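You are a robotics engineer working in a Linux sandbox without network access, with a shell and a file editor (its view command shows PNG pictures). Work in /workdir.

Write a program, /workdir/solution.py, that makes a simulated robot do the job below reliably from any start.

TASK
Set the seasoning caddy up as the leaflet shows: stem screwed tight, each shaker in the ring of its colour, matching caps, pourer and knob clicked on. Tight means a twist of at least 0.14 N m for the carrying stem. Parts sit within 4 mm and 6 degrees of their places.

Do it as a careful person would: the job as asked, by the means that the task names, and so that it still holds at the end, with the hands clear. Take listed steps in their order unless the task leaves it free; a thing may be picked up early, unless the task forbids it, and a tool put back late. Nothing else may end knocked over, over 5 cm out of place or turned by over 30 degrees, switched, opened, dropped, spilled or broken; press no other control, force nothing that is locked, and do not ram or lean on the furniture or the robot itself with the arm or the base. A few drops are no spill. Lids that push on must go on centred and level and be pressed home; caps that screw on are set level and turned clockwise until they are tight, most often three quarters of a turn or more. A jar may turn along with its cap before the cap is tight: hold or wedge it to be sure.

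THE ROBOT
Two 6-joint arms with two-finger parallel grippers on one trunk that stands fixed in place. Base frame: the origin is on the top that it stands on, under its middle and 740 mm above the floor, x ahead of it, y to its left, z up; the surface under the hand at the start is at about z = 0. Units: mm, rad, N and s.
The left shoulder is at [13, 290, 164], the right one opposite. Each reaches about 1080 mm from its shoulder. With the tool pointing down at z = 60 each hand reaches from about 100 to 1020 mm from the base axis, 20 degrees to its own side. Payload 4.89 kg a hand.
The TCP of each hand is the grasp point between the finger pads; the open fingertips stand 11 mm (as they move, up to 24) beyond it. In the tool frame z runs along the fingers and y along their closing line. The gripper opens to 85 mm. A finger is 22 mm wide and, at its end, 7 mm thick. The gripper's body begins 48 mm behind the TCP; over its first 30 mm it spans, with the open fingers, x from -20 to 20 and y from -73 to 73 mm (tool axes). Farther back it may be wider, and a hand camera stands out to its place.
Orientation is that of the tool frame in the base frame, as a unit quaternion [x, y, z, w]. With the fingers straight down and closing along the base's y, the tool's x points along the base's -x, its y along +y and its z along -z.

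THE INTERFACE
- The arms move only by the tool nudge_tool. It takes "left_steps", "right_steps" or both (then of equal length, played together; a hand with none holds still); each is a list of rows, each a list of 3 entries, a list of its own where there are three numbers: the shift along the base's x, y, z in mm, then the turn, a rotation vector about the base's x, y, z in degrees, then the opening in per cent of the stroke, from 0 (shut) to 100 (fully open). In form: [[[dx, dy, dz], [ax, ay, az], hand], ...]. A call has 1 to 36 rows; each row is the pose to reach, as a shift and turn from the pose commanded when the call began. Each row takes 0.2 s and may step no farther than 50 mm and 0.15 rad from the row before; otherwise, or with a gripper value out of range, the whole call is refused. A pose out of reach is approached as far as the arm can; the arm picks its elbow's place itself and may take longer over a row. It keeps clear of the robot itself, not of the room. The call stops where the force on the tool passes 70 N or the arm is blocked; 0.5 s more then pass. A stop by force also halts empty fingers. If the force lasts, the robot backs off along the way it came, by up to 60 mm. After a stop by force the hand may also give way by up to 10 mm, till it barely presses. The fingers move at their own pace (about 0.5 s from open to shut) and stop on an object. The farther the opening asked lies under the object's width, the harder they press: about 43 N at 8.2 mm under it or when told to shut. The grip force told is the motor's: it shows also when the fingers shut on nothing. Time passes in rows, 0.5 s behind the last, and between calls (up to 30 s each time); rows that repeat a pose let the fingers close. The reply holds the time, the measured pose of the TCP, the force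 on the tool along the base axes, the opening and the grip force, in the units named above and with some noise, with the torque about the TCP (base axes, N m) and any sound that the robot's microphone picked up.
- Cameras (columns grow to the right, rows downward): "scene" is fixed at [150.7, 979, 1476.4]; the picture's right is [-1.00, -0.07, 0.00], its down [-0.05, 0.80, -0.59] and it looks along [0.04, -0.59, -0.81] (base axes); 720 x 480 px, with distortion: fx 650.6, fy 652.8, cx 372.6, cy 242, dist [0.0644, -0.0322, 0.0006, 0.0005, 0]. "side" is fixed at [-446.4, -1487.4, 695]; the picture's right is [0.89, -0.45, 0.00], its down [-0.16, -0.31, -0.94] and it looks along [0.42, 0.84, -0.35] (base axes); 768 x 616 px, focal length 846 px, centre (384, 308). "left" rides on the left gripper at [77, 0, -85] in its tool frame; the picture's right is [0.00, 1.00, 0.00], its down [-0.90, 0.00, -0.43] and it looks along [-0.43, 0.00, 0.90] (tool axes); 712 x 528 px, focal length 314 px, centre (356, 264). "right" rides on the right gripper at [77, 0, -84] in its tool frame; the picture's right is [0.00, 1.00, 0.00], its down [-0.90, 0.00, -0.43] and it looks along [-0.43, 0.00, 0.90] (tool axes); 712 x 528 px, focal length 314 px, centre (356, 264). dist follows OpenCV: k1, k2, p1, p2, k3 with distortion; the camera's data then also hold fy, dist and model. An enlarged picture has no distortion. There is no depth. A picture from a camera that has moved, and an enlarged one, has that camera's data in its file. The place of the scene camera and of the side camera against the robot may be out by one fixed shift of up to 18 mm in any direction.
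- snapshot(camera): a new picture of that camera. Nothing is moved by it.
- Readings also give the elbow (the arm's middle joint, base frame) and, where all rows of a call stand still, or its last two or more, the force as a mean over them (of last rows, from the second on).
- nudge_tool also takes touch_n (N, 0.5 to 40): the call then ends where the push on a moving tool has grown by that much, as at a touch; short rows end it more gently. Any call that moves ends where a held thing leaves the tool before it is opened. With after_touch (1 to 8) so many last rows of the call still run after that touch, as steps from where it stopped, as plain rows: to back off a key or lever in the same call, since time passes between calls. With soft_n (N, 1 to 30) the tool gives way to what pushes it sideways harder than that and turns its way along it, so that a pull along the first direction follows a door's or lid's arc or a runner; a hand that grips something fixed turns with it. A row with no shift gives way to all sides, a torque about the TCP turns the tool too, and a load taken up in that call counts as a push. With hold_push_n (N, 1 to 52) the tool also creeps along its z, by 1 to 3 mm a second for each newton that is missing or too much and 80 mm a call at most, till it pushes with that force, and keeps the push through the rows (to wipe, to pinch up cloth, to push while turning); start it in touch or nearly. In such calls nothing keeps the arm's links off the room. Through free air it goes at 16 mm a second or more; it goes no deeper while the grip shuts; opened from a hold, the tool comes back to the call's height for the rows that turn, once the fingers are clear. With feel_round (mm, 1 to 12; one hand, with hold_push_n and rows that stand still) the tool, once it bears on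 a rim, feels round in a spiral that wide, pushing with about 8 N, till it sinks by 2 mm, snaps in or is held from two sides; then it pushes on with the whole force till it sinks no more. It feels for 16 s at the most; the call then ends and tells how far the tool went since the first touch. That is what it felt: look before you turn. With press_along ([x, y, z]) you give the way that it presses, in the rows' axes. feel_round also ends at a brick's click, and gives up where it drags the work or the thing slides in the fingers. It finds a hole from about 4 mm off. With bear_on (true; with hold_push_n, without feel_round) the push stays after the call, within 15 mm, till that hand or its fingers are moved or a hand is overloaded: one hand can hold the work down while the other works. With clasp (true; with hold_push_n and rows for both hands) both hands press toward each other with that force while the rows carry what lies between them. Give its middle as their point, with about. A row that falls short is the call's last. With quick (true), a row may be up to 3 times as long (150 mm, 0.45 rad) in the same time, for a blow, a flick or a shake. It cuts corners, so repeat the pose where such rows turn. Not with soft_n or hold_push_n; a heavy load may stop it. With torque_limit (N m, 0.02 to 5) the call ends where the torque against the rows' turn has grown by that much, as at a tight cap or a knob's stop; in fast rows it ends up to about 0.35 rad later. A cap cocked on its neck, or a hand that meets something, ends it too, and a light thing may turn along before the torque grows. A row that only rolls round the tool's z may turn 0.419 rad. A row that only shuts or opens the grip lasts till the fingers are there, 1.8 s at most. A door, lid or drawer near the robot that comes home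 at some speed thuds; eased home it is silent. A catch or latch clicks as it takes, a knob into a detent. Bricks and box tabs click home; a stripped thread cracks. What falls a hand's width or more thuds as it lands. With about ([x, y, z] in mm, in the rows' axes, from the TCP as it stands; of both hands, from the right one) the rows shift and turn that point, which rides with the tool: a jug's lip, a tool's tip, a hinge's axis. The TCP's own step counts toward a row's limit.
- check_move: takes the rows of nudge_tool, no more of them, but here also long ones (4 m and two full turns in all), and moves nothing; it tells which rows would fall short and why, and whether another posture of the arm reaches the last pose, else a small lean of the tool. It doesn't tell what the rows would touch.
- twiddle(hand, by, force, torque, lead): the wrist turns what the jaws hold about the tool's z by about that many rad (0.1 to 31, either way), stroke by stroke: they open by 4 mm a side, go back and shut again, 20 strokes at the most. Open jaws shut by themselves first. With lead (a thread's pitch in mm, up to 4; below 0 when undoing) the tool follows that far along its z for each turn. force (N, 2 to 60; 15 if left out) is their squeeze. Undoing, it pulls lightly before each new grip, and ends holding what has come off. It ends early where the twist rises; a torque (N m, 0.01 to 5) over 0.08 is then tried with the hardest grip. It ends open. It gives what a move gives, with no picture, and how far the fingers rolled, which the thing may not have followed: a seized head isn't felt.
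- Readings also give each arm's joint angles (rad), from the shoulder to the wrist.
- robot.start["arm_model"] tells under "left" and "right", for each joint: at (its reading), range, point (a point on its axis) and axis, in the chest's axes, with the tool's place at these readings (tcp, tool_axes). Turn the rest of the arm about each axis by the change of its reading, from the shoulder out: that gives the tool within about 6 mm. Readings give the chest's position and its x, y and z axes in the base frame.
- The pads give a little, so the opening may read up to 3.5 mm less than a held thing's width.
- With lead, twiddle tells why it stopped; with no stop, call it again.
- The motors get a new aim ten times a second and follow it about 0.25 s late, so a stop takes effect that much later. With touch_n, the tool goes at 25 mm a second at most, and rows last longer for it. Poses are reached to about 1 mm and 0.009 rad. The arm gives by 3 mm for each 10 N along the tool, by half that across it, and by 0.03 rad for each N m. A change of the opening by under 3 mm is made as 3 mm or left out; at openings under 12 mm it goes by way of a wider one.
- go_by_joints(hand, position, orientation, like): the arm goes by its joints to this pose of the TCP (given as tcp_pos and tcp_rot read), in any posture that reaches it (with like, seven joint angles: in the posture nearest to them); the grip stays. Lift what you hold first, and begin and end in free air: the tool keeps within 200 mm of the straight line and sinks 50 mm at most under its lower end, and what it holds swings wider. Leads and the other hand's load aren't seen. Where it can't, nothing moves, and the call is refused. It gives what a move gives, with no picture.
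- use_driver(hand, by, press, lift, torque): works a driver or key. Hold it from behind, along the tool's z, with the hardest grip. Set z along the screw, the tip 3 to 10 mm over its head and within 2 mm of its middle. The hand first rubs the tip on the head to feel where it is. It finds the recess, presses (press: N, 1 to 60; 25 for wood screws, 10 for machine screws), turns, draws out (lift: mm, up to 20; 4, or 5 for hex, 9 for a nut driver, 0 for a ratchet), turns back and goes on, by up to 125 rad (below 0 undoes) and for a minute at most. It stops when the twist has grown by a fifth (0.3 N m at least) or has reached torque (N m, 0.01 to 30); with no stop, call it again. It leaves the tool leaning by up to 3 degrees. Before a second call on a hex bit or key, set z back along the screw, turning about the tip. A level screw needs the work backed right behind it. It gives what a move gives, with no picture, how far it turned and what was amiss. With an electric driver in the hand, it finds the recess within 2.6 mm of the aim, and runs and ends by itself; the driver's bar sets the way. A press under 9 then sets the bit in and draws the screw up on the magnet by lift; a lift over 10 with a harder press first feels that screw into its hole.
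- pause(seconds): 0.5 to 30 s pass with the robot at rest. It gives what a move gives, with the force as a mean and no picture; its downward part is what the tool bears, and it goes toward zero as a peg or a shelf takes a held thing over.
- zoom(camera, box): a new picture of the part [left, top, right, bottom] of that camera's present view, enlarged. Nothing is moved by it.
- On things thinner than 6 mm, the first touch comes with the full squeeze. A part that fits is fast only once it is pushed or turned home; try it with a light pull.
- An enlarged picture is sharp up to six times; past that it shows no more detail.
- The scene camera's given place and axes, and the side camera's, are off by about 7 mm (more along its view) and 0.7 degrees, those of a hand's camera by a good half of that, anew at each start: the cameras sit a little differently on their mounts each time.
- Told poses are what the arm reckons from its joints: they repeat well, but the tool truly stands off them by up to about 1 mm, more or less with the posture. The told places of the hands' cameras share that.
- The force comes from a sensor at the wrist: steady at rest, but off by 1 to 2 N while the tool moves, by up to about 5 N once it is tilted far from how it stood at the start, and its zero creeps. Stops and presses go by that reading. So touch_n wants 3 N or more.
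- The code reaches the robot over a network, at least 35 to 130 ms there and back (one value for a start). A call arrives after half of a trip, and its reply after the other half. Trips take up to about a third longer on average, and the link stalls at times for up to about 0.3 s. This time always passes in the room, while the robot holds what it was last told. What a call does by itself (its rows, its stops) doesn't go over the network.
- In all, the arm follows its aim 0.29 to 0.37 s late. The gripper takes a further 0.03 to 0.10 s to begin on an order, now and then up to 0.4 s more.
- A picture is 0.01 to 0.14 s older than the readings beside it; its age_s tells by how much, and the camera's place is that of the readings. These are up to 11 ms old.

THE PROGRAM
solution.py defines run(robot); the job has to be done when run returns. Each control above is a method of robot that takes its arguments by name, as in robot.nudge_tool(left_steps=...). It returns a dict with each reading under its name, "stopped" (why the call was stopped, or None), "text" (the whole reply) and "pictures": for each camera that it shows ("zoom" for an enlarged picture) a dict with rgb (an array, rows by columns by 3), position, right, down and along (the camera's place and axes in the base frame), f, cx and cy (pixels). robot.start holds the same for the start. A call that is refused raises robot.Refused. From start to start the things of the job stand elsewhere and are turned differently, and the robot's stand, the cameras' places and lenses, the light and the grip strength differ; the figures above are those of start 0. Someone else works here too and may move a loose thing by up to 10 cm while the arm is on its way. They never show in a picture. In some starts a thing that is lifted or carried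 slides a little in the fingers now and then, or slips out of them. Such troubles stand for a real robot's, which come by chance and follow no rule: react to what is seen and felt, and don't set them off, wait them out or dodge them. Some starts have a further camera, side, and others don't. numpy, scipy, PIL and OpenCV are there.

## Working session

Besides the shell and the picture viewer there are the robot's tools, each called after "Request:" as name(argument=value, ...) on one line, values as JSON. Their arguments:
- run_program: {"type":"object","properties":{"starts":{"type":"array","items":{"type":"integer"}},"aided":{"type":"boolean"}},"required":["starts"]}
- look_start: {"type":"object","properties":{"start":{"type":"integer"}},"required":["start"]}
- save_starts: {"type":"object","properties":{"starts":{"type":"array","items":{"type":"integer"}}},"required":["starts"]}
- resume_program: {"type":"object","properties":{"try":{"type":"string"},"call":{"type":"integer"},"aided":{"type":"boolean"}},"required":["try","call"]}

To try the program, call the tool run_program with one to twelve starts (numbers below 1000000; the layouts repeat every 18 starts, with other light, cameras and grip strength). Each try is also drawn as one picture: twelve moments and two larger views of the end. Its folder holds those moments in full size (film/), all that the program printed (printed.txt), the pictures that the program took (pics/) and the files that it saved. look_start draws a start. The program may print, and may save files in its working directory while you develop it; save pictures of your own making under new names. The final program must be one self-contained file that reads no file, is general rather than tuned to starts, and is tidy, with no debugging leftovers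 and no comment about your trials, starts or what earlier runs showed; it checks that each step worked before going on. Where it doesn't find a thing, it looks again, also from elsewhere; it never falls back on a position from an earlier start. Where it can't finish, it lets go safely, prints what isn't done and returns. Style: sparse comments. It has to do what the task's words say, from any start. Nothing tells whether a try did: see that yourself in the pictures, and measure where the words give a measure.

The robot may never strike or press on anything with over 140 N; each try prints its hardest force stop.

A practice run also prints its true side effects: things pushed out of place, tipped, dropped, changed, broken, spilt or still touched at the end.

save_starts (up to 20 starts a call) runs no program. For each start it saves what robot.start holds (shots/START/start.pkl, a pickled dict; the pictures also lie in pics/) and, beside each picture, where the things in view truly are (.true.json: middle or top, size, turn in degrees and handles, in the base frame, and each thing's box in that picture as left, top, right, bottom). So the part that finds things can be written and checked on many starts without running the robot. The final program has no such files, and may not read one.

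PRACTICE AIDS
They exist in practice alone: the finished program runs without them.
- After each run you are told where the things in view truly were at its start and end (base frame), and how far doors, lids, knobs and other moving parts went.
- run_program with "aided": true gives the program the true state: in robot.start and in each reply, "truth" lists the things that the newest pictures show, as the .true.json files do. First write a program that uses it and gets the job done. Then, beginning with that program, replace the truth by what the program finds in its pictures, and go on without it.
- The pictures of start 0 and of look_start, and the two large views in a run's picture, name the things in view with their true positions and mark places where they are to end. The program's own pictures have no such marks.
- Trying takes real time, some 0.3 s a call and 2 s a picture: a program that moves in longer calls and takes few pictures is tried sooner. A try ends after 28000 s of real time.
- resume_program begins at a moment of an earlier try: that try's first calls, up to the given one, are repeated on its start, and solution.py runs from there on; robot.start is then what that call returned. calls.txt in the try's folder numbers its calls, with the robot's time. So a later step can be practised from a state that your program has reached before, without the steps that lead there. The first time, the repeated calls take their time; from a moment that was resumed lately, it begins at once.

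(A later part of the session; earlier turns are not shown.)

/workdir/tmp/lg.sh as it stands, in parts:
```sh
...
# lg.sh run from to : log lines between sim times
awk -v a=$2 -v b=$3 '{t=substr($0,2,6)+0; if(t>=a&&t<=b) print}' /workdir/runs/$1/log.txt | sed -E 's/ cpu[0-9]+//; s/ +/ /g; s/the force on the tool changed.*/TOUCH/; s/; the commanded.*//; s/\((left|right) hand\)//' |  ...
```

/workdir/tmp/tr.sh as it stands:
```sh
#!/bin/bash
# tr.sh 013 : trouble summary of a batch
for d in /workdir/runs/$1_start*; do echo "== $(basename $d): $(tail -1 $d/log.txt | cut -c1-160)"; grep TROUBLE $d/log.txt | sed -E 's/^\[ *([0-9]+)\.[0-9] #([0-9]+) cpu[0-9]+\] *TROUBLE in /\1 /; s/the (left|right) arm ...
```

Request:
run_program(starts=[73,74,76,77,78,80,81,82,83,84,86,88])

```text
start 73: the program ran to its end; ended at 800 s after 401 calls; force stops 0; side effects: none; picture: runs/017_start73/film.png
truly, at the start (base frame, mm): caddy block middle [282.0, -94.0, 22.0], turned -98.0 degrees; paprika shaker middle [317.0, 138.0, 45.0], turned -89.0 degrees; pepper shaker middle [333.0, 395.0, 37.0], turned -73.0 degrees; garlic shaker middle [293.0, 224.0, 45.0], turned -6.0 degrees; salt shaker middle [134.0, 142.0, 22.0], turned 92.0 degrees; oil cruet middle [423.0, 172.0, 63.0], turned 32.0 degrees; measuring scoop middle [227.0, 366.0, 20.0], turned -52.0 degrees; red cap middle [274.0, -441.0, 16.0], turned 8.0 degrees; black cap middle [110.0, -259.0, 8.0], turned -163.0 degrees; yellow cap middle [551.0, -353.0, 8.0], turned 148.0 degrees; blue cap middle [340.0, -382.0, 16.0], turned 93.0 degrees; oil pourer middle [249.0, -312.0, 19.0], turned -55.0 degrees; carrying stem middle [423.0, -320.0, 70.0], turned -90.0 degrees; wooden knob middle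 [429.0, -180.0, 17.0], turned -19.0 degrees; caddy leaflet middle [647.0, -45.0, 133.0], turned -88.0 degrees; cap board middle [353.0, -400.0, 13.0], turned -90.0 degrees
truly, at the end (base frame, mm): caddy block middle [282.0, -94.0, 22.0], turned -98.0 degrees; paprika shaker middle [339.0, 15.0, 49.0], turned -98.0 degrees; pepper shaker middle [330.0, -52.0, 49.0], turned 39.0 degrees; garlic shaker middle [272.0, 25.0, 49.0], turned -29.0 degrees; salt shaker middle [262.0, -42.0, 49.0], turned -114.0 degrees; oil cruet middle [298.0, -195.0, 67.0], turned -7.0 degrees; measuring scoop middle [229.0, -162.0, 28.0], turned -99.0 degrees; red cap middle [339.0, 15.0, 83.0], turned 90.0 degrees; black cap middle [330.0, -52.0, 83.0], turned -141.0 degrees; yellow cap middle [272.0, 25.0, 83.0], turned -146.0 degrees; blue cap middle [262.0, -42.0, 83.0], turned 160.0 degrees; oil pourer middle [298.0, -195.0, 133.0], turned -110.0 degrees; carrying stem middle [300.0, -109.0, 94.0], turned -48.0 degrees; wooden knob middle [300.0, -109.0, 161.0], turned 3.0 degrees; caddy leaflet middle [647.0, -45.0, 133.0], turned -88.0 degrees; cap board middle [353.0, -400.0, 13.0], turned -90.0 degrees

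start 74: the program ran to its end; ended at 768 s after 409 calls; force stops 0; side effects: none; picture: runs/017_start74/film.png
truly, at the start (base frame, mm): caddy block middle [278.0, 6.0, 22.0], turned -148.0 degrees; paprika shaker middle [321.0, 237.0, 45.0], turned -97.0 degrees; pepper shaker middle [431.0, 329.0, 45.0], turned 108.0 degrees; garlic shaker middle [326.0, 317.0, 45.0], turned -97.0 degrees; salt shaker middle [242.0, 252.0, 45.0], turned -97.0 degrees; oil cruet middle [522.0, 233.0, 24.0], turned 87.0 degrees; measuring scoop middle [361.0, 429.0, 24.0], turned -16.0 degrees; red cap middle [204.0, -289.0, 8.0], turned 145.0 degrees; black cap middle [450.0, -290.0, 16.0], turned 121.0 degrees; yellow cap middle [315.0, -361.0, 16.0], turned -15.0 degrees; blue cap middle [352.0, -267.0, 16.0], turned -18.0 degrees; oil pourer middle [198.0, -225.0, 11.0], turned -102.0 degrees; carrying stem middle [423.0, -220.0, 70.0], turned -90.0 degrees; wooden knob middle [528.0, -316.0, 17.0], turned 37.0 degrees; caddy leaflet middle [611.0, -16.0, 133.0], turned -95.0 degrees; shaker board middle [331.0, 316.0, 4.0], turned -97.0 degrees
truly, at the end (base frame, mm): caddy block middle [278.0, 6.0, 22.0], turned -148.0 degrees; paprika shaker middle [398.0, 34.0, 49.0], turned -125.0 degrees; pepper shaker middle [340.0, -3.0, 49.0], turned -144.0 degrees; garlic shaker middle [362.0, 91.0, 49.0], turned -140.0 degrees; salt shaker middle [304.0, 55.0, 49.0], turned -170.0 degrees; oil cruet middle [212.0, -73.0, 67.0], turned -38.0 degrees; measuring scoop middle [192.0, 0.0, 28.0], turned -147.0 degrees; red cap middle [398.0, 34.0, 83.0], turned 177.0 degrees; black cap middle [340.0, -3.0, 83.0], turned 150.0 degrees; yellow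 cap middle [362.0, 91.0, 83.0], turned 47.0 degrees; blue cap middle [304.0, 55.0, 83.0], turned 29.0 degrees; oil pourer middle [212.0, -73.0, 133.0], turned -98.0 degrees; carrying stem middle [279.0, -18.0, 94.0], turned -52.0 degrees; wooden knob middle [279.0, -18.0, 161.0], turned 84.0 degrees; caddy leaflet middle [611.0, -16.0, 133.0], turned -95.0 degrees; cap board middle [353.0, -300.0, 13.0], turned -90.0 degrees

start 76: the program ran to its end; ended at 789 s after 416 calls; force stops 0; side effects: none; picture: runs/017_start76/film.png
truly, at the start (base frame, mm): caddy block middle [266.0, 11.0, 22.0], turned -77.0 degrees; paprika shaker middle [348.0, 238.0, 45.0], turned -71.0 degrees; pepper shaker middle [250.0, 512.0, 22.0], turned 1.0 degrees; garlic shaker middle [318.0, 325.0, 45.0], turned -90.0 degrees; salt shaker middle [217.0, 265.0, 45.0], turned 47.0 degrees; oil cruet middle [439.0, 248.0, 63.0], turned 154.0 degrees; measuring scoop middle [391.0, 509.0, 16.0], turned 14.0 degrees; red cap middle [224.0, -316.0, 14.0], turned -116.0 degrees; black cap middle [65.0, -199.0, 8.0], turned 40.0 degrees; yellow cap middle [473.0, -105.0, 8.0], turned -165.0 degrees; blue cap middle [367.0, -302.0, 16.0], turned 1.0 degrees; oil pourer middle [288.0, -392.0, 18.0], turned 56.0 degrees; carrying stem middle [423.0, -220.0, 70.0], turned -90.0 degrees; wooden knob middle [352.0, -202.0, 25.0], turned -117.0 degrees; caddy leaflet middle [638.0, 25.0, 133.0], turned -88.0 degrees; teal t-shirt middle [613.0, 508.0, 11.0], its own corners (two of the hem, then the upper outer ends) [[567.0, 665.0, 9.0], [659.0, 665.0, 10.0], [713.0, 563.0, 10.0], [512.0, 563.0, 10.0]], the middle of its top edge [613.0, 691.0, 2.0], 28% lying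 open
truly, at the end (base frame, mm): caddy block middle [266.0, 11.0, 22.0], turned -77.0 degrees; paprika shaker middle [279.0, 134.0, 49.0], turned -88.0 degrees; pepper shaker middle [294.0, 68.0, 49.0], turned 163.0 degrees; garlic shaker middle [213.0, 118.0, 49.0], turned -137.0 degrees; salt shaker middle [227.0, 51.0, 49.0], turned 31.0 degrees; oil cruet middle [319.0, -78.0, 67.0], turned 108.0 degrees; measuring scoop middle [242.0, -71.0, 28.0], turned -77.0 degrees; red cap middle [279.0, 134.0, 83.0], turned -72.0 degrees; black cap middle [294.0, 68.0, 83.0], turned 38.0 degrees; yellow cap middle [213.0, 118.0, 83.0], turned -122.0 degrees; blue cap middle [227.0, 51.0, 83.0], turned 14.0 degrees; oil pourer middle [319.0, -78.0, 133.0], turned -60.0 degrees; carrying stem middle [288.0, 4.0, 94.0], turned -45.0 degrees; wooden knob middle [288.0, 4.0, 161.0], turned -88.0 degrees; cap board middle [353.0, -300.0, 13.0], turned -90.0 degrees; caddy leaflet middle [638.0, 25.0, 133.0], turned -88.0 degrees

start 77: the program ran to its end; ended at 835 s after 418 calls; force stops 0; side effects: none; picture: runs/017_start77/film.png
truly, at the start (base frame, mm): caddy block middle [266.0, -24.0, 22.0], turned -89.0 degrees; paprika shaker middle [47.0, 188.0, 37.0], turned 171.0 degrees; pepper shaker middle [85.0, 305.0, 22.0], turned 92.0 degrees; garlic shaker middle [261.0, 283.0, 45.0], turned -86.0 degrees; salt shaker middle [191.0, 203.0, 45.0], turned -86.0 degrees; oil cruet middle [423.0, 39.0, 55.0], turned -28.0 degrees; measuring scoop middle [373.0, 357.0, 24.0], turned 90.0 degrees; red cap middle [219.0, -405.0, 16.0], turned -8.0 degrees; black cap middle [130.0, -255.0, 8.0], turned 76.0 degrees; yellow cap middle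 [234.0, -277.0, 16.0], turned -17.0 degrees; blue cap middle [320.0, -306.0, 16.0], turned -65.0 degrees; oil pourer middle [443.0, -170.0, 10.0], turned 50.0 degrees; carrying stem middle [380.0, -242.0, 70.0], turned -86.0 degrees; wooden knob middle [414.0, -298.0, 25.0], turned -95.0 degrees; caddy leaflet middle [591.0, -64.0, 133.0], turned -87.0 degrees; cap board middle [316.0, -327.0, 13.0], turned -86.0 degrees
truly, at the end (base frame, mm): caddy block middle [266.0, -24.0, 22.0], turned -89.0 degrees; paprika shaker middle [305.0, 92.0, 49.0], turned -158.0 degrees; pepper shaker middle [306.0, 24.0, 49.0], turned 18.0 degrees; garlic shaker middle [237.0, 92.0, 49.0], turned -130.0 degrees; salt shaker middle [238.0, 23.0, 49.0], turned -147.0 degrees; oil cruet middle [298.0, -123.0, 67.0], turned -39.0 degrees; measuring scoop middle [225.0, -99.0, 28.0], turned -89.0 degrees; red cap middle [305.0, 92.0, 83.0], turned 21.0 degrees; black cap middle [306.0, 24.0, 83.0], turned 62.0 degrees; yellow cap middle [237.0, 92.0, 83.0], turned 29.0 degrees; blue cap middle [238.0, 23.0, 83.0], turned -5.0 degrees; oil pourer middle [298.0, -123.0, 133.0], turned 61.0 degrees; carrying stem middle [287.0, -36.0, 94.0], turned -49.0 degrees; wooden knob middle [287.0, -36.0, 161.0], turned -49.0 degrees; cap board middle [316.0, -327.0, 13.0], turned -86.0 degrees; towel middle [354.0, -581.0, 21.0], its own corners [[214.0, -562.0, 1.0], [347.0, -644.0, 3.0], [453.0, -497.0, 1.0], [338.0, -637.0, 22.0]], 21% lying open

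start 78: the program ran to its end; ended at 853 s after 448 calls; force stops 0; side effects: none; picture: runs/017_start78/film.png
truly, at the start (base frame, mm): caddy block middle [299.0, -27.0, 22.0], turned -13.0 degrees; paprika shaker middle [295.0, 250.0, 45.0], turned -85.0 degrees; pepper shaker middle [453.0, 143.0, 37.0], turned -101.0 degrees; garlic shaker middle [284.0, 330.0, 45.0], turned -85.0 degrees; salt shaker middle [180.0, 240.0, 45.0], turned 0.0 degrees; oil cruet middle [390.0, 351.0, 63.0], turned -73.0 degrees; measuring scoop middle [187.0, 360.0, 24.0], turned 102.0 degrees; red cap middle [299.0, -314.0, 16.0], turned -86.0 degrees; black cap middle [198.0, -265.0, 8.0], turned 100.0 degrees; yellow cap middle [291.0, -387.0, 16.0], turned -104.0 degrees; blue cap middle [367.0, -271.0, 16.0], turned 29.0 degrees; oil pourer middle [463.0, -334.0, 19.0], turned 35.0 degrees; carrying stem middle [446.0, -202.0, 70.0], turned -86.0 degrees; wooden knob middle [134.0, -180.0, 17.0], turned -136.0 degrees; caddy leaflet middle [641.0, -18.0, 133.0], turned -88.0 degrees; cap board middle [382.0, -287.0, 13.0], turned -86.0 degrees
truly, at the end (base frame, mm): caddy block middle [298.0, -27.0, 22.0], turned -13.0 degrees; paprika shaker middle [195.0, 39.0, 49.0], turned -129.0 degrees; pepper shaker middle [262.0, 23.0, 49.0], turned -133.0 degrees; garlic shaker middle [180.0, -26.0, 49.0], turned -146.0 degrees; salt shaker middle [246.0, -43.0, 49.0], turned -12.0 degrees; oil cruet middle [400.0, -21.0, 67.0], turned -117.0 degrees; measuring scoop middle [361.0, -86.0, 28.0], turned -14.0 degrees; red cap middle [195.0, 39.0, 83.0], turned -25.0 degrees; black cap middle [262.0, 23.0, 83.0], turned -168.0 degrees; yellow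 cap middle [180.0, -26.0, 84.0], turned -28.0 degrees; blue cap middle [246.0, -43.0, 83.0], turned 31.0 degrees; oil pourer middle [400.0, -21.0, 133.0], turned -44.0 degrees; carrying stem middle [315.0, -10.0, 94.0], turned -46.0 degrees; wooden knob middle [315.0, -10.0, 161.0], turned -172.0 degrees; caddy leaflet middle [641.0, -18.0, 133.0], turned -88.0 degrees; cap board middle [382.0, -287.0, 13.0], turned -86.0 degrees

start 80: the program ran to its end; ended at 873 s after 440 calls; force stops 0; side effects: none; picture: runs/017_start80/film.png
truly, at the start (base frame, mm): caddy block middle [280.0, 13.0, 22.0], turned -42.0 degrees; paprika shaker middle [353.0, 247.0, 45.0], turned -7.0 degrees; pepper shaker middle [378.0, 521.0, 37.0], turned -152.0 degrees; garlic shaker middle [318.0, 325.0, 45.0], turned -90.0 degrees; salt shaker middle [141.0, 238.0, 22.0], turned -84.0 degrees; oil cruet middle [485.0, 280.0, 55.0], turned -69.0 degrees; measuring scoop middle [183.0, 355.0, 21.0], turned -142.0 degrees; red cap middle [204.0, -314.0, 8.0], turned 26.0 degrees; black cap middle [272.0, -256.0, 16.0], turned -90.0 degrees; yellow cap middle [136.0, -208.0, 8.0], turned 122.0 degrees; blue cap middle [358.0, -284.0, 16.0], turned 103.0 degrees; oil pourer middle [496.0, -250.0, 10.0], turned 0.0 degrees; carrying stem middle [423.0, -220.0, 70.0], turned -90.0 degrees; wooden knob middle [529.0, -407.0, 17.0], turned -90.0 degrees; caddy leaflet middle [632.0, 64.0, 133.0], turned -90.0 degrees; teal t-shirt middle [613.0, 508.0, 11.0], its own corners (two of the hem, then the upper outer ends) [[567.0, 665.0, 9.0], [659.0, 665.0, 10.0], [713.0, 563.0, 10.0], [512.0, 563.0, 10.0]], the middle of its top edge [613.0, 691.0, 2.0],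 28% lying open
truly, at the end (base frame, mm): caddy block middle [280.0, 13.0, 22.0], turned -42.0 degrees; paprika shaker middle [221.0, 121.0, 49.0], turned -34.0 degrees; pepper shaker middle [272.0, 75.0, 49.0], turned -129.0 degrees; garlic shaker middle [175.0, 71.0, 49.0], turned -146.0 degrees; salt shaker middle [226.0, 25.0, 49.0], turned 171.0 degrees; oil cruet middle [373.0, -31.0, 67.0], turned -113.0 degrees; measuring scoop middle [307.0, -69.0, 28.0], turned -43.0 degrees; red cap middle [221.0, 121.0, 83.0], turned 104.0 degrees; black cap middle [272.0, 75.0, 83.0], turned -59.0 degrees; yellow cap middle [175.0, 71.0, 83.0], turned 140.0 degrees; blue cap middle [226.0, 25.0, 83.0], turned -166.0 degrees; oil pourer middle [373.0, -31.0, 133.0], turned -133.0 degrees; carrying stem middle [302.0, 20.0, 94.0], turned -54.0 degrees; wooden knob middle [302.0, 20.0, 161.0], turned -28.0 degrees; teal t-shirt middle [613.0, 508.0, 11.0], its own corners (two of the hem, then the upper outer ends) [[567.0, 665.0, 9.0], [659.0, 665.0, 10.0], [713.0, 563.0, 10.0], [512.0, 563.0, 10.0]], the middle of its top edge [613.0, 691.0, 2.0], 28% lying open; shaker board middle [323.0, 325.0, 4.0], turned -90.0 degrees

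start 81: the program ran to its end; ended at 784 s after 402 calls; force stops 0; side effects: none; picture: runs/017_start81/film.png
truly, at the start (base frame, mm): caddy block middle [262.0, -7.0, 22.0], turned -39.0 degrees; paprika shaker middle [314.0, 236.0, 45.0], turned -96.0 degrees; pepper shaker middle [481.0, 90.0, 37.0], turned 115.0 degrees; garlic shaker middle [318.0, 316.0, 45.0], turned -96.0 degrees; salt shaker middle [204.0, 250.0, 45.0], turned 43.0 degrees; oil cruet middle [589.0, 285.0, 55.0], turned 89.0 degrees; measuring scoop middle [364.0, 416.0, 21.0], turned 94.0 degrees; red cap middle [234.0, -316.0, 16.0], turned -171.0 degrees; black cap middle [491.0, -237.0, 12.0], turned -156.0 degrees; yellow cap middle [634.0, -319.0, 8.0], turned 46.0 degrees; blue cap middle [371.0, -308.0, 16.0], turned 78.0 degrees; oil pourer middle [479.0, -110.0, 11.0], turned -9.0 degrees; carrying stem middle [423.0, -220.0, 70.0], turned -90.0 degrees; wooden knob middle [177.0, -228.0, 17.0], turned 112.0 degrees; caddy leaflet middle [646.0, 2.0, 133.0], turned -86.0 degrees; cap board middle [353.0, -300.0, 13.0], turned -90.0 degrees
truly, at the end (base frame, mm): caddy block middle [262.0, -7.0, 22.0], turned -39.0 degrees; paprika shaker middle [197.0, 97.0, 49.0], turned -135.0 degrees; pepper shaker middle [249.0, 54.0, 49.0], turned -16.0 degrees; garlic shaker middle [155.0, 44.0, 49.0], turned -167.0 degrees; salt shaker middle [208.0, 2.0, 49.0], turned -26.0 degrees; oil cruet middle [357.0, -45.0, 67.0], turned 51.0 degrees; measuring scoop middle [294.0, -86.0, 28.0], turned -39.0 degrees; red cap middle [197.0, 97.0, 83.0], turned -116.0 degrees; black cap middle [249.0, 54.0, 83.0], turned -121.0 degrees; yellow cap middle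 [155.0, 44.0, 83.0], turned 128.0 degrees; blue cap middle [208.0, 2.0, 84.0], turned 129.0 degrees; oil pourer middle [357.0, -45.0, 133.0], turned -50.0 degrees; carrying stem middle [284.0, 1.0, 94.0], turned -48.0 degrees; wooden knob middle [284.0, 1.0, 161.0], turned 117.0 degrees; cap board middle [353.0, -300.0, 13.0], turned -90.0 degrees; caddy leaflet middle [646.0, 2.0, 133.0], turned -86.0 degrees

start 82: the program ran to its end; ended at 999 s after 488 calls; force stops 0; side effects: none; picture: runs/017_start82/film.png
truly, at the start (base frame, mm): caddy block middle [280.0, -71.0, 22.0], turned 174.0 degrees; paprika shaker middle [293.0, 147.0, 45.0], turned -169.0 degrees; pepper shaker middle [131.0, 297.0, 22.0], turned -89.0 degrees; garlic shaker middle [318.0, 225.0, 45.0], turned -90.0 degrees; salt shaker middle [69.0, 138.0, 37.0], turned -119.0 degrees; oil cruet middle [431.0, 288.0, 63.0], turned 92.0 degrees; measuring scoop middle [348.0, 443.0, 16.0], turned 24.0 degrees; red cap middle [235.0, -462.0, 16.0], turned -86.0 degrees; black cap middle [85.0, -242.0, 8.0], turned 45.0 degrees; yellow cap middle [359.0, -473.0, 16.0], turned -178.0 degrees; blue cap middle [333.0, -370.0, 16.0], turned -90.0 degrees; oil pourer middle [379.0, -313.0, 19.0], turned 51.0 degrees; carrying stem middle [423.0, -320.0, 70.0], turned -90.0 degrees; wooden knob middle [548.0, -337.0, 17.0], turned -46.0 degrees; caddy leaflet middle [653.0, -44.0, 133.0], turned -87.0 degrees; cap board middle [353.0, -400.0, 13.0], turned -90.0 degrees
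truly, at the end (base frame, mm): caddy block middle [281.0, -71.0, 22.0], turned 174.0 degrees; paprika shaker middle [391.0, -123.0, 49.0], turned 169.0 degrees; pepper shaker middle [324.0, -116.0, 49.0], turned 39.0 degrees; garlic shaker middle [398.0, -56.0, 49.0], turned -126.0 degrees; salt shaker middle [332.0, -49.0, 49.0], turned -66.0 degrees; oil cruet middle [181.0, -89.0, 67.0], turned 26.0 degrees; measuring scoop middle [211.0, -20.0, 28.0], turned 173.0 degrees; red cap middle [391.0, -123.0, 83.0], turned -18.0 degrees; black cap middle [324.0, -116.0, 83.0], turned -35.0 degrees; yellow cap middle [398.0, -56.0, 83.0], turned -109.0 degrees; blue cap middle [332.0, -49.0, 83.0], turned -22.0 degrees; oil pourer middle [181.0, -89.0, 133.0], turned -126.0 degrees; carrying stem middle [266.0, -89.0, 94.0], turned -45.0 degrees; wooden knob middle [266.0, -89.0, 161.0], turned -4.0 degrees; shaker board middle [323.0, 225.0, 4.0], turned -90.0 degrees; teal t-shirt middle [613.0, 408.0, 11.0], its own corners (two of the hem, then the upper outer ends) [[567.0, 565.0, 9.0], [659.0, 565.0, 10.0], [713.0, 463.0, 10.0], [512.0, 463.0, 10.0]], the middle of its top edge [613.0, 591.0, 2.0], 28% lying open

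start 83: the program ran to its end; ended at 838 s after 423 calls; force stops 0; side effects: none; picture: runs/017_start83/film.png
truly, at the start (base frame, mm): caddy block middle [240.0, -24.0, 22.0], turned -79.0 degrees; paprika shaker middle [229.0, 197.0, 45.0], turned -135.0 degrees; pepper shaker middle [288.0, 443.0, 37.0], turned 138.0 degrees; garlic shaker middle [268.0, 275.0, 45.0], turned -90.0 degrees; salt shaker middle [86.0, 211.0, 22.0], turned 99.0 degrees; oil cruet middle [390.0, 86.0, 55.0], turned 7.0 degrees; measuring scoop middle [172.0, 366.0, 21.0], turned 93.0 degrees; red cap middle [189.0, -381.0, 16.0], turned 154.0 degrees; black cap middle [430.0, -106.0, 8.0], turned 110.0 degrees; yellow cap middle [549.0, -337.0, 8.0], turned 74.0 degrees; blue cap middle [283.0, -320.0, 16.0], turned -90.0 degrees; oil pourer middle [243.0, -229.0, 19.0], turned 15.0 degrees; carrying stem middle [373.0, -270.0, 70.0], turned -90.0 degrees; wooden knob middle [58.0, -241.0, 17.0], turned -170.0 degrees; teal t-shirt middle [563.0, 458.0, 11.0], its own corners (two of the hem, then the upper outer ends) [[517.0, 615.0, 9.0], [609.0, 615.0, 10.0], [663.0, 513.0, 10.0], [462.0, 513.0, 10.0]], the middle of its top edge [563.0, 641.0, 2.0], 28% lying open; caddy leaflet middle [589.0, 8.0, 133.0], turned -95.0 degrees
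truly, at the end (base frame, mm): caddy block middle [240.0, -25.0, 22.0], turned -79.0 degrees; paprika shaker middle [257.0, 96.0, 49.0], turned -154.0 degrees; pepper shaker middle [269.0, 30.0, 49.0], turned -92.0 degrees; garlic shaker middle [191.0, 84.0, 49.0], turned -139.0 degrees; salt shaker middle [203.0, 16.0, 49.0], turned -22.0 degrees; oil cruet middle [288.0, -116.0, 67.0], turned -12.0 degrees; measuring scoop middle [212.0, -106.0, 28.0], turned -79.0 degrees; red cap middle [257.0, 96.0, 83.0], turned -165.0 degrees; black cap middle [269.0, 30.0, 83.0], turned 76.0 degrees; yellow cap middle [191.0, 84.0, 83.0], turned 144.0 degrees; blue cap middle [203.0, 16.0, 83.0], turned -35.0 degrees; oil pourer middle [288.0, -116.0, 133.0], turned -123.0 degrees; carrying stem middle [262.0, -33.0, 94.0], turned -46.0 degrees; wooden knob middle [262.0, -33.0, 161.0], turned -174.0 degrees; caddy leaflet middle [589.0, 8.0, 133.0], turned -95.0 degrees; shaker board middle [273.0, 275.0, 4.0], turned -90.0 degrees

start 84: the program ran to its end; ended at 839 s after 441 calls; force stops 0; side effects: none; picture: runs/017_start84/film.png
truly, at the start (base frame, mm): caddy block middle [297.0, -92.0, 22.0], turned -98.0 degrees; paprika shaker middle [338.0, 138.0, 45.0], turned -88.0 degrees; pepper shaker middle [331.0, 335.0, 45.0], turned -91.0 degrees; garlic shaker middle [331.0, 217.0, 45.0], turned -88.0 degrees; salt shaker middle [152.0, 91.0, 22.0], turned 96.0 degrees; oil cruet middle [125.0, 269.0, 23.0], turned -94.0 degrees; measuring scoop middle [252.0, 411.0, 16.0], turned -25.0 degrees; red cap middle [204.0, -418.0, 8.0], turned -6.0 degrees; black cap middle [448.0, -441.0, 16.0], turned -67.0 degrees; yellow cap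 middle [96.0, -255.0, 8.0], turned 29.0 degrees; blue cap middle [366.0, -391.0, 16.0], turned 8.0 degrees; oil pourer middle [442.0, -192.0, 11.0], turned -116.0 degrees; carrying stem middle [423.0, -320.0, 70.0], turned -90.0 degrees; wooden knob middle [251.0, -487.0, 25.0], turned 126.0 degrees; caddy leaflet middle [621.0, -52.0, 133.0], turned -84.0 degrees; cap board middle [353.0, -400.0, 13.0], turned -90.0 degrees
truly, at the end (base frame, mm): caddy block middle [297.0, -92.0, 22.0], turned -98.0 degrees; paprika shaker middle [353.0, 17.0, 49.0], turned -96.0 degrees; pepper shaker middle [343.0, -51.0, 49.0], turned 36.0 degrees; garlic shaker middle [285.0, 26.0, 49.0], turned -111.0 degrees; salt shaker middle [276.0, -40.0, 49.0], turned -167.0 degrees; oil cruet middle [313.0, -193.0, 67.0], turned -110.0 degrees; measuring scoop middle [246.0, -162.0, 28.0], turned -98.0 degrees; red cap middle [353.0, 17.0, 83.0], turned 31.0 degrees; black cap middle [343.0, -51.0, 83.0], turned -31.0 degrees; yellow cap middle [285.0, 26.0, 83.0], turned 51.0 degrees; blue cap middle [276.0, -41.0, 84.0], turned 74.0 degrees; oil pourer middle [313.0, -193.0, 133.0], turned -96.0 degrees; carrying stem middle [316.0, -106.0, 94.0], turned -50.0 degrees; wooden knob middle [316.0, -106.0, 161.0], turned -152.0 degrees; cap board middle [350.0, -398.0, 13.0], turned -91.0 degrees; caddy leaflet middle [621.0, -52.0, 133.0], turned -84.0 degrees

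start 86: the program ran to its end; ended at 871 s after 441 calls; force stops 0; side effects: none; picture: runs/017_start86/film.png
truly, at the start (base frame, mm): caddy block middle [278.0, -14.0, 22.0], turned 19.0 degrees; paprika shaker middle [143.0, 192.0, 37.0], turned -39.0 degrees; pepper shaker middle [421.0, 393.0, 45.0], turned -166.0 degrees; garlic shaker middle [333.0, 282.0, 45.0], turned -87.0 degrees; salt shaker middle [323.0, 209.0, 45.0], turned 128.0 degrees; oil cruet middle [533.0, 111.0, 24.0], turned -176.0 degrees; measuring scoop middle [301.0, 395.0, 20.0], turned -92.0 degrees; red cap middle [229.0, -378.0, 15.0], turned 48.0 degrees; black cap middle [541.0, -302.0, 8.0], turned 177.0 degrees; yellow cap middle [270.0, -266.0, 16.0], turned -105.0 degrees; blue cap middle [358.0, -340.0, 16.0], turned 116.0 degrees; oil pourer middle [303.0, -418.0, 19.0], turned 56.0 degrees; carrying stem middle [423.0, -270.0, 70.0], turned -90.0 degrees; wooden knob middle [575.0, -377.0, 17.0], turned -131.0 degrees; teal t-shirt middle [613.0, 458.0, 11.0], its own corners (two of the hem, then the upper outer ends) [[567.0, 615.0, 9.0], [659.0, 615.0, 10.0], [713.0, 513.0, 10.0], [512.0, 513.0, 10.0]], the middle of its top edge [613.0, 641.0, 2.0], 28% lying open; caddy leaflet middle [636.0, -1.0, 133.0], turned -97.0 degrees
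truly, at the end (base frame, mm): caddy block middle [278.0, -14.0, 22.0], turned 19.0 degrees; paprika shaker middle [155.0, -14.0, 49.0], turned -66.0 degrees; pepper shaker middle [221.0, 10.0, 49.0], turned 168.0 degrees; garlic shaker middle [177.0, -77.0, 49.0], turned -129.0 degrees; salt shaker middle [242.0, -56.0, 49.0], turned 131.0 degrees; oil cruet middle [361.0, 46.0, 67.0], turned 12.0 degrees; measuring scoop middle [363.0, -30.0, 28.0], turned 18.0 degrees; red cap middle [155.0, -14.0, 83.0], turned 78.0 degrees; black cap middle [220.0, 10.0, 84.0], turned -134.0 degrees; yellow cap middle [177.0, -77.0, 83.0], turned -73.0 degrees; blue cap middle [242.0, -56.0, 83.0], turned -167.0 degrees; oil pourer middle [361.0, 46.0, 133.0], turned -178.0 degrees; carrying stem middle [283.0, 9.0, 94.0], turned -41.0 degrees; wooden knob middle [283.0, 9.0, 161.0], turned -68.0 degrees; cap board middle [353.0, -350.0, 13.0], turned -90.0 degrees; shaker board middle [338.0, 283.0, 4.0], turned -87.0 degrees

start 88: the program ran to its end; ended at 854 s after 437 calls; force stops 0; side effects: none; picture: runs/017_start88/film.png
truly, at the start (base frame, mm): caddy block middle [302.0, -67.0, 22.0], turned -89.0 degrees; paprika shaker middle [330.0, 156.0, 45.0], turned -85.0 degrees; pepper shaker middle [220.0, 299.0, 45.0], turned 108.0 degrees; garlic shaker middle [318.0, 235.0, 45.0], turned -85.0 degrees; salt shaker middle [213.0, 155.0, 45.0], turned -9.0 degrees; oil cruet middle [400.0, 176.0, 63.0], turned -108.0 degrees; measuring scoop middle [341.0, 434.0, 16.0], turned -24.0 degrees; red cap middle [191.0, -403.0, 8.0], turned -35.0 degrees; yellow cap middle [376.0, -486.0, 16.0], turned 79.0 degrees; blue cap middle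 [395.0, -381.0, 16.0], turned -11.0 degrees; oil pourer middle [176.0, -505.0, 10.0], turned 29.0 degrees; carrying stem middle [423.0, -320.0, 70.0], turned -90.0 degrees; wooden knob middle [553.0, -415.0, 17.0], turned 87.0 degrees; caddy leaflet middle [619.0, -121.0, 133.0], turned -90.0 degrees; towel middle [404.0, -631.0, 21.0], its own corners [[264.0, -612.0, 1.0], [397.0, -694.0, 3.0], [503.0, -547.0, 1.0], [388.0, -687.0, 21.0]], 20% lying open; shaker board middle [323.0, 236.0, 4.0], turned -85.0 degrees
truly, at the end (base frame, mm): caddy block middle [302.0, -67.0, 22.0], turned -89.0 degrees; paprika shaker middle [341.0, 49.0, 49.0], turned -101.0 degrees; pepper shaker middle [342.0, -19.0, 49.0], turned -87.0 degrees; garlic shaker middle [272.0, 48.0, 49.0], turned -114.0 degrees; salt shaker middle [275.0, -19.0, 49.0], turned 22.0 degrees; oil cruet middle [334.0, -165.0, 67.0], turned -138.0 degrees; measuring scoop middle [261.0, -143.0, 28.0], turned -89.0 degrees; red cap middle [341.0, 49.0, 83.0], turned 41.0 degrees; black cap middle [342.0, -19.0, 83.0], turned -35.0 degrees; yellow cap middle [272.0, 48.0, 83.0], turned 169.0 degrees; blue cap middle [275.0, -19.0, 83.0], turned 50.0 degrees; oil pourer middle [334.0, -165.0, 133.0], turned -134.0 degrees; carrying stem middle [322.0, -79.0, 94.0], turned -42.0 degrees; wooden knob middle [322.0, -79.0, 161.0], turned 134.0 degrees; cap board middle [353.0, -400.0, 13.0], turned -90.0 degrees; caddy leaflet middle [619.0, -121.0, 133.0], turned -90.0 degrees
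```

```bash
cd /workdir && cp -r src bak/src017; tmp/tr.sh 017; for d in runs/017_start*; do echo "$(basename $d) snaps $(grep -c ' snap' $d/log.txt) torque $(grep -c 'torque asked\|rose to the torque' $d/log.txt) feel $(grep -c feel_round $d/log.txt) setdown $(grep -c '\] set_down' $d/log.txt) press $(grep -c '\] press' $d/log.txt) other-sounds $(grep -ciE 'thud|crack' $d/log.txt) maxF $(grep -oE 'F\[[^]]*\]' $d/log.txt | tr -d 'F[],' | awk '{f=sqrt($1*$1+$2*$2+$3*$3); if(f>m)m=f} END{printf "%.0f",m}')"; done
```

```text
== 017_start73: [ 799.7 #401 cpu79] END not done: [] tries {}
== 017_start74: [ 768.2 #409 cpu91] END not done: [] tries {}
== 017_start76: [ 789.1 #416 cpu79] END not done: [] tries {}
== 017_start77: [ 835.0 #418 cpu95] END not done: [] tries {'black shaker': 1}
   365 hand_over black shaker : the black shaker slid in the fingers
== 017_start78: [ 853.0 #448 cpu82] END not done: [] tries {'knob': 1, 'yellow shaker': 1}
   257 pick knob : the knob has moved
   394 pick yellow shaker : it slipped out of the fingers
== 017_start80: [ 872.9 #440 cpu80] END not done: [] tries {'black shaker': 1, 'red cap': 1, 'scoop': 1}
   321 pick black shaker : the black shaker has moved
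   481 pick red cap : arm did not arrive: None
== 017_start81: [ 783.9 #402 cpu67] END not done: [] tries {}
== 017_start82: [ 998.5 #488 cpu123] END not done: [] tries {'black shaker': 1, 'black cap': 1, 'scoop': 2}
   357 hand_over black shaker : the black shaker slid in the fingers
   533 pick black cap : the black cap has moved
   820 travel left : it slipped out of the fingers
   866 pick scoop : it slipped out of the fingers
== 017_start83: [ 838.1 #423 cpu73] END not done: [] tries {'scoop': 1}
== 017_start84: [ 838.8 #441 cpu69] END not done: [] tries {}
== 017_start86: [ 870.9 #441 cpu88] END not done: [] tries {'black cap': 1, 'cruet': 1}
   492 pick black cap : the black cap has moved
== 017_start88: [ 853.7 #437 cpu73] END not done: [] tries {}
017_start73 snaps 6 torque 1 feel 0 setdown 0 press 1 other-sounds 0 maxF 28
017_start74 snaps 6 torque 1 feel 0 setdown 0 press 1 other-sounds 0 maxF 22
017_start76 snaps 6 torque 1 feel 0 setdown 0 press 2 other-sounds 0 maxF 28
017_start77 snaps 6 torque 1 feel 0 setdown 0 press 1 other-sounds 0 maxF 21
017_start78 snaps 6 torque 1 feel 1 setdown 0 press 3 other-sounds 0 maxF 52
017_start80 snaps 6 torque 1 feel 1 setdown 1 press 2 other-sounds 0 maxF 27
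017_start81 snaps 6 torque 1 feel 0 setdown 0 press 2 other-sounds 0 maxF 51
017_start82 snaps 6 torque 1 feel 0 setdown 0 press 1 other-sounds 0 maxF 22
017_start83 snaps 6 torque 1 feel 0 setdown 1 press 1 other-sounds 0 maxF 27
017_start84 snaps 6 torque 1 feel 0 setdown 0 press 3 other-sounds 0 maxF 50
017_start86 snaps 6 torque 1 feel 0 setdown 0 press 1 other-sounds 0 maxF 50
017_start88 snaps 6 torque 1 feel 0 setdown 0 press 5 other-sounds 0 maxF 29
```

View /workdir/runs/017_start82/film.png

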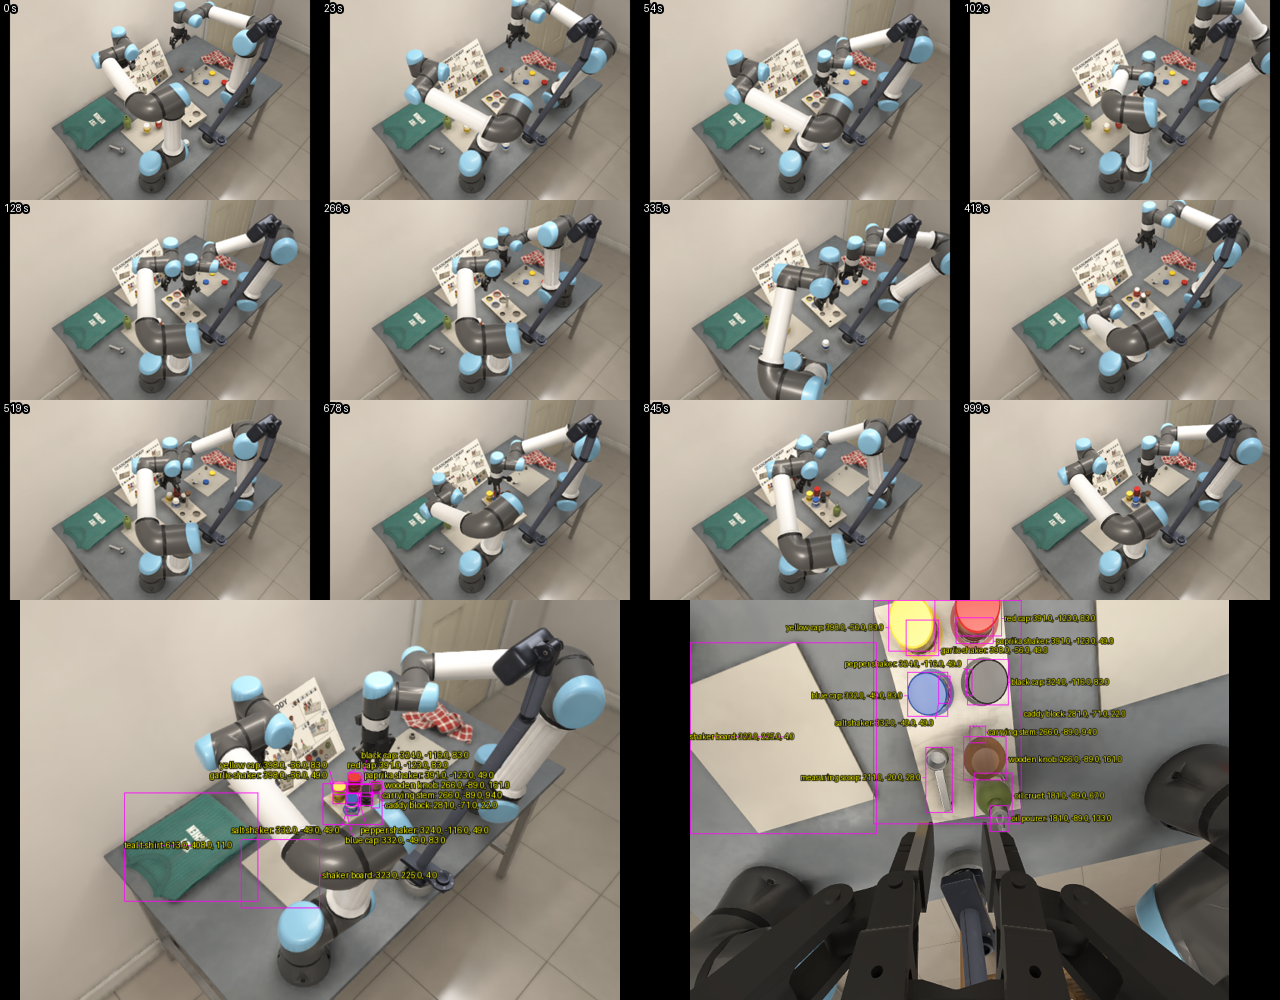

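```bash
cd /workdir && for x in "78 yellow" "81 blue" "84 blue" "86 black"; do set -- $x; echo "== $x"; awk "/place $2 cap/{f=1} f&&/\] pick /{exit} f" runs/017_start$1/log.txt | grep -v '~' | sed -E 's/ cpu[0-9]+//; s/ +/ /g; s/the force on the tool changed.*/TOUCH/; s/goal \[[^]]*\] seat \[[^]]*\]//' | cut -c1-130 | tail -n +3; done
```

```text
== 78 yellow
[ 622.1 #300] aim yellow cap  in_hand [-3. 1. 27.1] ax[ 26 0 -97] baseq0.19 shown0.43
[ 628.3 #304] . r {'touch_n': 4} pos[175.7, -24.9, 104.1] F[0.7, 1.2, 0.2] w44.1 row 9 (right hand): TOUCH
[ 629.6 #305] lean right [ -0. -0. -12.] -> z104.1 F[0.2 2.3 9.9]
[ 630.9 #306] lean right [ -0. -0. -11.3] -> z103.8 F[-2.1 1.4 17.8]
[ 632.3 #307] lean right [-0. -0. -3.4] -> z103.6 F[-1. 1.2 23. ]
[ 633.6 #308] lean right [-1.7 0. 22.8] -> z104.0 F[1.2 2.1 2.4]
[ 633.6 #308] insert yellow cap short 2.2 side [-0.2 0.1]
[ 634.9 #309] . r {} pos[175.8, -25.2, 103.1] F[0.6, 2.0, -1.0] w55.2 snap
[ 637.1 #311] sighting yellow cap q0.72 True views1
[ 637.1 #311] press yellow cap
[ 644.9 #315] . r {'touch_n': 4} pos[178.8, -27.6, 116.8] F[0.0, 0.6, 1.7] w14.4 row 14 (right hand): TOUCH
[ 646.2 #316] lean right [ -0. -0. -12.] -> z116.6 F[-1.3 -1.3 11.6]
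[ 647.6 #317] lean right [ -0. -0. -12.] -> z116.4 F[-2.3 -3. 22.5]
[ 649.6 #318] lean right [ -0. -0. -12.] -> z116.1 F[-2.8 -3.3 32.9]
[ 651.6 #319] lean right [ -0. -0. -12.] -> z116.1 F[-4.8 -5.9 43.5]
[ 652.9 #320] lean right [-0. -0. -7.2] -> z116.0 F[-5.6 -7.1 51.1]
[ 654.2 #321] lean right [-5.6 -7.7 49.4] -> z116.9 F[-0.1 2.8 5.2]
[ 655.3 #322] . r {} pos[177.9, -28.8, 140.7] F[-0.1, 1.2, -0.2] w14.1 row 3 (right hand): the held thing left the tool; the comma
[ 657.0 #324] sighting yellow cap q0.69 True views1
== 81 blue
[ 599.6 #288] aim blue cap  in_hand [ 0.3 0.1 25.4] ax[ 0 -1 -100] baseq0.38 shown0.54
[ 606.0 #292] . r {'touch_n': 4} pos[207.6, 1.8, 102.1] F[0.6, 0.2, 1.4] w44.6 row 10 (right hand): TOUCH
[ 607.4 #293] lean right [ -0. -0. -12.] -> z101.9 F[ 0.9 0.4 10.9]
[ 608.7 #294] lean right [ -0. -0. -11.5] -> z101.6 F[-0.5 -1. 20.7]
[ 610.0 #295] lean right [-1.1 -1.2 19.3] -> z101.9 F[0.4 0.5 4. ]
[ 610.0 #295] insert blue cap short 2.1 side [0.1 0.1]
[ 611.3 #296] . r {} pos[207.3, 1.1, 101.0] F[1.0, -0.1, 0.6] w55.1 snap
[ 613.6 #298] sighting blue cap q0.64 True views1
[ 613.6 #298] press blue cap
[ 623.2 #304] . r {'touch_n': 4} pos[208.0, 1.7, 116.2] F[1.0, 0.1, 1.9] w13.5 row 14 (right hand): TOUCH
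[ 624.5 #305] lean right [ -0. -0. -12.] -> z116.0 F[-0.7 -1.1 11.3]
[ 625.9 #306] lean right [ -0. -0. -12.] -> z115.8 F[-1.9 -3. 21.8]
[ 627.2 #307] lean right [ -0. -0. -12.] -> z115.7 F[-2.6 -3.1 31.6]
[ 628.5 #308] lean right [ -0. -0. -12.] -> z115.5 F[-4.1 -5. 42.1]
[ 629.8 #309] lean right [-0. -0. -8.8] -> z115.4 F[-5.3 -7.2 50.2]
[ 631.2 #310] lean right [-6.3 -7.3 48.3] -> z116.3 F[2.5 2. 9.1]
[ 633.3 #312] sighting blue cap q0.68 True views1
== 84 blue
[ 611.4 #299] aim blue cap  in_hand [-1.9 1.4 26. ] ax[ 0 0 -100] baseq0.31 shown0.59
[ 617.6 #303] . r {'touch_n': 4} pos[275.8, -39.2, 102.6] F[0.3, -0.5, 1.6] w44.5 row 9 (right hand): TOUCH
[ 618.9 #304] lean right [ -0. -0. -12.] -> z102.4 F[-0.5 -1.3 11.2]
[ 620.2 #305] lean right [ -0. -0. -11.4] -> z101.8 F[-2.7 -1.6 21.2]
[ 621.5 #306] lean right [-3. -1.1 19.6] -> z102.6 F[ 0. -0.2 4.2]
[ 621.5 #306] insert blue cap short 1.9 side [ 0.2 -0.7]
[ 622.8 #307] . r {} pos[275.9, -39.0, 101.2] F[0.0, -0.9, 0.8] w56.0 snap
[ 624.9 #309] sighting blue cap q0.72 True views1
[ 624.9 #309] press blue cap
[ 634.6 #315] . r {'touch_n': 4} pos[277.2, -40.0, 116.6] F[-0.8, -1.3, 1.7] w13.7 row 14 (right hand): TOUCH
[ 636.0 #316] lean right [ -0. -0. -12.] -> z116.4 F[-1.8 -2.5 11.5]
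[ 637.2 #317] lean right [ -0. -0. -12.] -> z116.5 F[-3.4 -4. 21.7]
[ 638.6 #318] lean right [ -0. -0. -12.] -> z116.3 F[-3.1 -3.9 31.5]
[ 639.9 #319] lean right [ -0. -0. -12.] -> z116.1 F[-3.8 -5.4 42.4]
[ 641.2 #320] lean right [-0. -0. -8.3] -> z115.8 F[-4.8 -6.2 49.6]
[ 642.5 #321] lean right [-4. -4.9 47.9] -> z116.6 F[1.2 1.5 7.6]
[ 644.6 #323] sighting blue cap q0.74 True views1
== 86 black
[ 531.6 #236] aim black cap  in_hand [-0.9 0.5 25.1] ax[ -1 0 -100] baseq0.18 shown0.58
[ 538.0 #240] . r {'touch_n': 4} pos[220.5, 9.3, 102.3] F[-0.1, 0.4, 1.5] w44.3 row 10 (right hand): TOUCH
[ 539.4 #241] lean right [ -0. -0. -12.] -> z102.1 F[-1.2 -0.7 10.8]
[ 540.7 #242] lean right [ -0. -0. -11.7] -> z100.6 F[-1.4 -1.3 18.4]
[ 542.0 #243] lean right [-0. -0. -4.1] -> z100.3 F[-1.6 -1.2 20.5]
[ 543.4 #244] lean right [-0. -0. -2.] -> z98.5 F[-0.9 -0.8 18.1]
[ 544.8 #245] lean right [-0.8 -1.2 16.6] -> z98.8 F[1.1 0.6 3.6]
[ 544.8 #245] insert black cap short -1.1 side [0.2 0.1]
[ 546.1 #246] . r {} pos[220.0, 9.2, 98.0] F[0.5, 0.1, 0.4] w55.2 snap
[ 548.3 #248] sighting black cap q0.62 True views1
[ 548.3 #248] press black cap
[ 558.0 #254] . r {'touch_n': 4} pos[220.8, 9.6, 116.5] F[0.1, 0.0, 1.6] w14.3 row 14 (right hand): TOUCH
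[ 559.4 #255] lean right [ -0. -0. -12.] -> z116.4 F[-0.7 -1.4 10.6]
[ 560.7 #256] lean right [ -0. -0. -12.] -> z116.2 F[-1.8 -2. 21.4]
[ 562.7 #257] lean right [ -0. -0. -12.] -> z116.1 F[-2.6 -4.9 31.7]
[ 564.1 #258] lean right [ -0. -0. -12.] -> z116.0 F[-4.3 -5.6 41.6]
[ 565.5 #259] lean right [-0. -0. -9.] -> z115.9 F[-5.5 -7. 49.5]
[ 567.0 #260] . r {} pos[221.2, 9.2, 116.4] F[0.5, 0.4, 1.0] w13.9 row 3 (right hand): the held thing left the tool; the commanded
[ 567.0 #260] lean right [-5.6 -7. 47.9] -> z116.4 F[0.5 0.4 1. ]
[ 569.1 #262] sighting black cap q0.64 True views1
```

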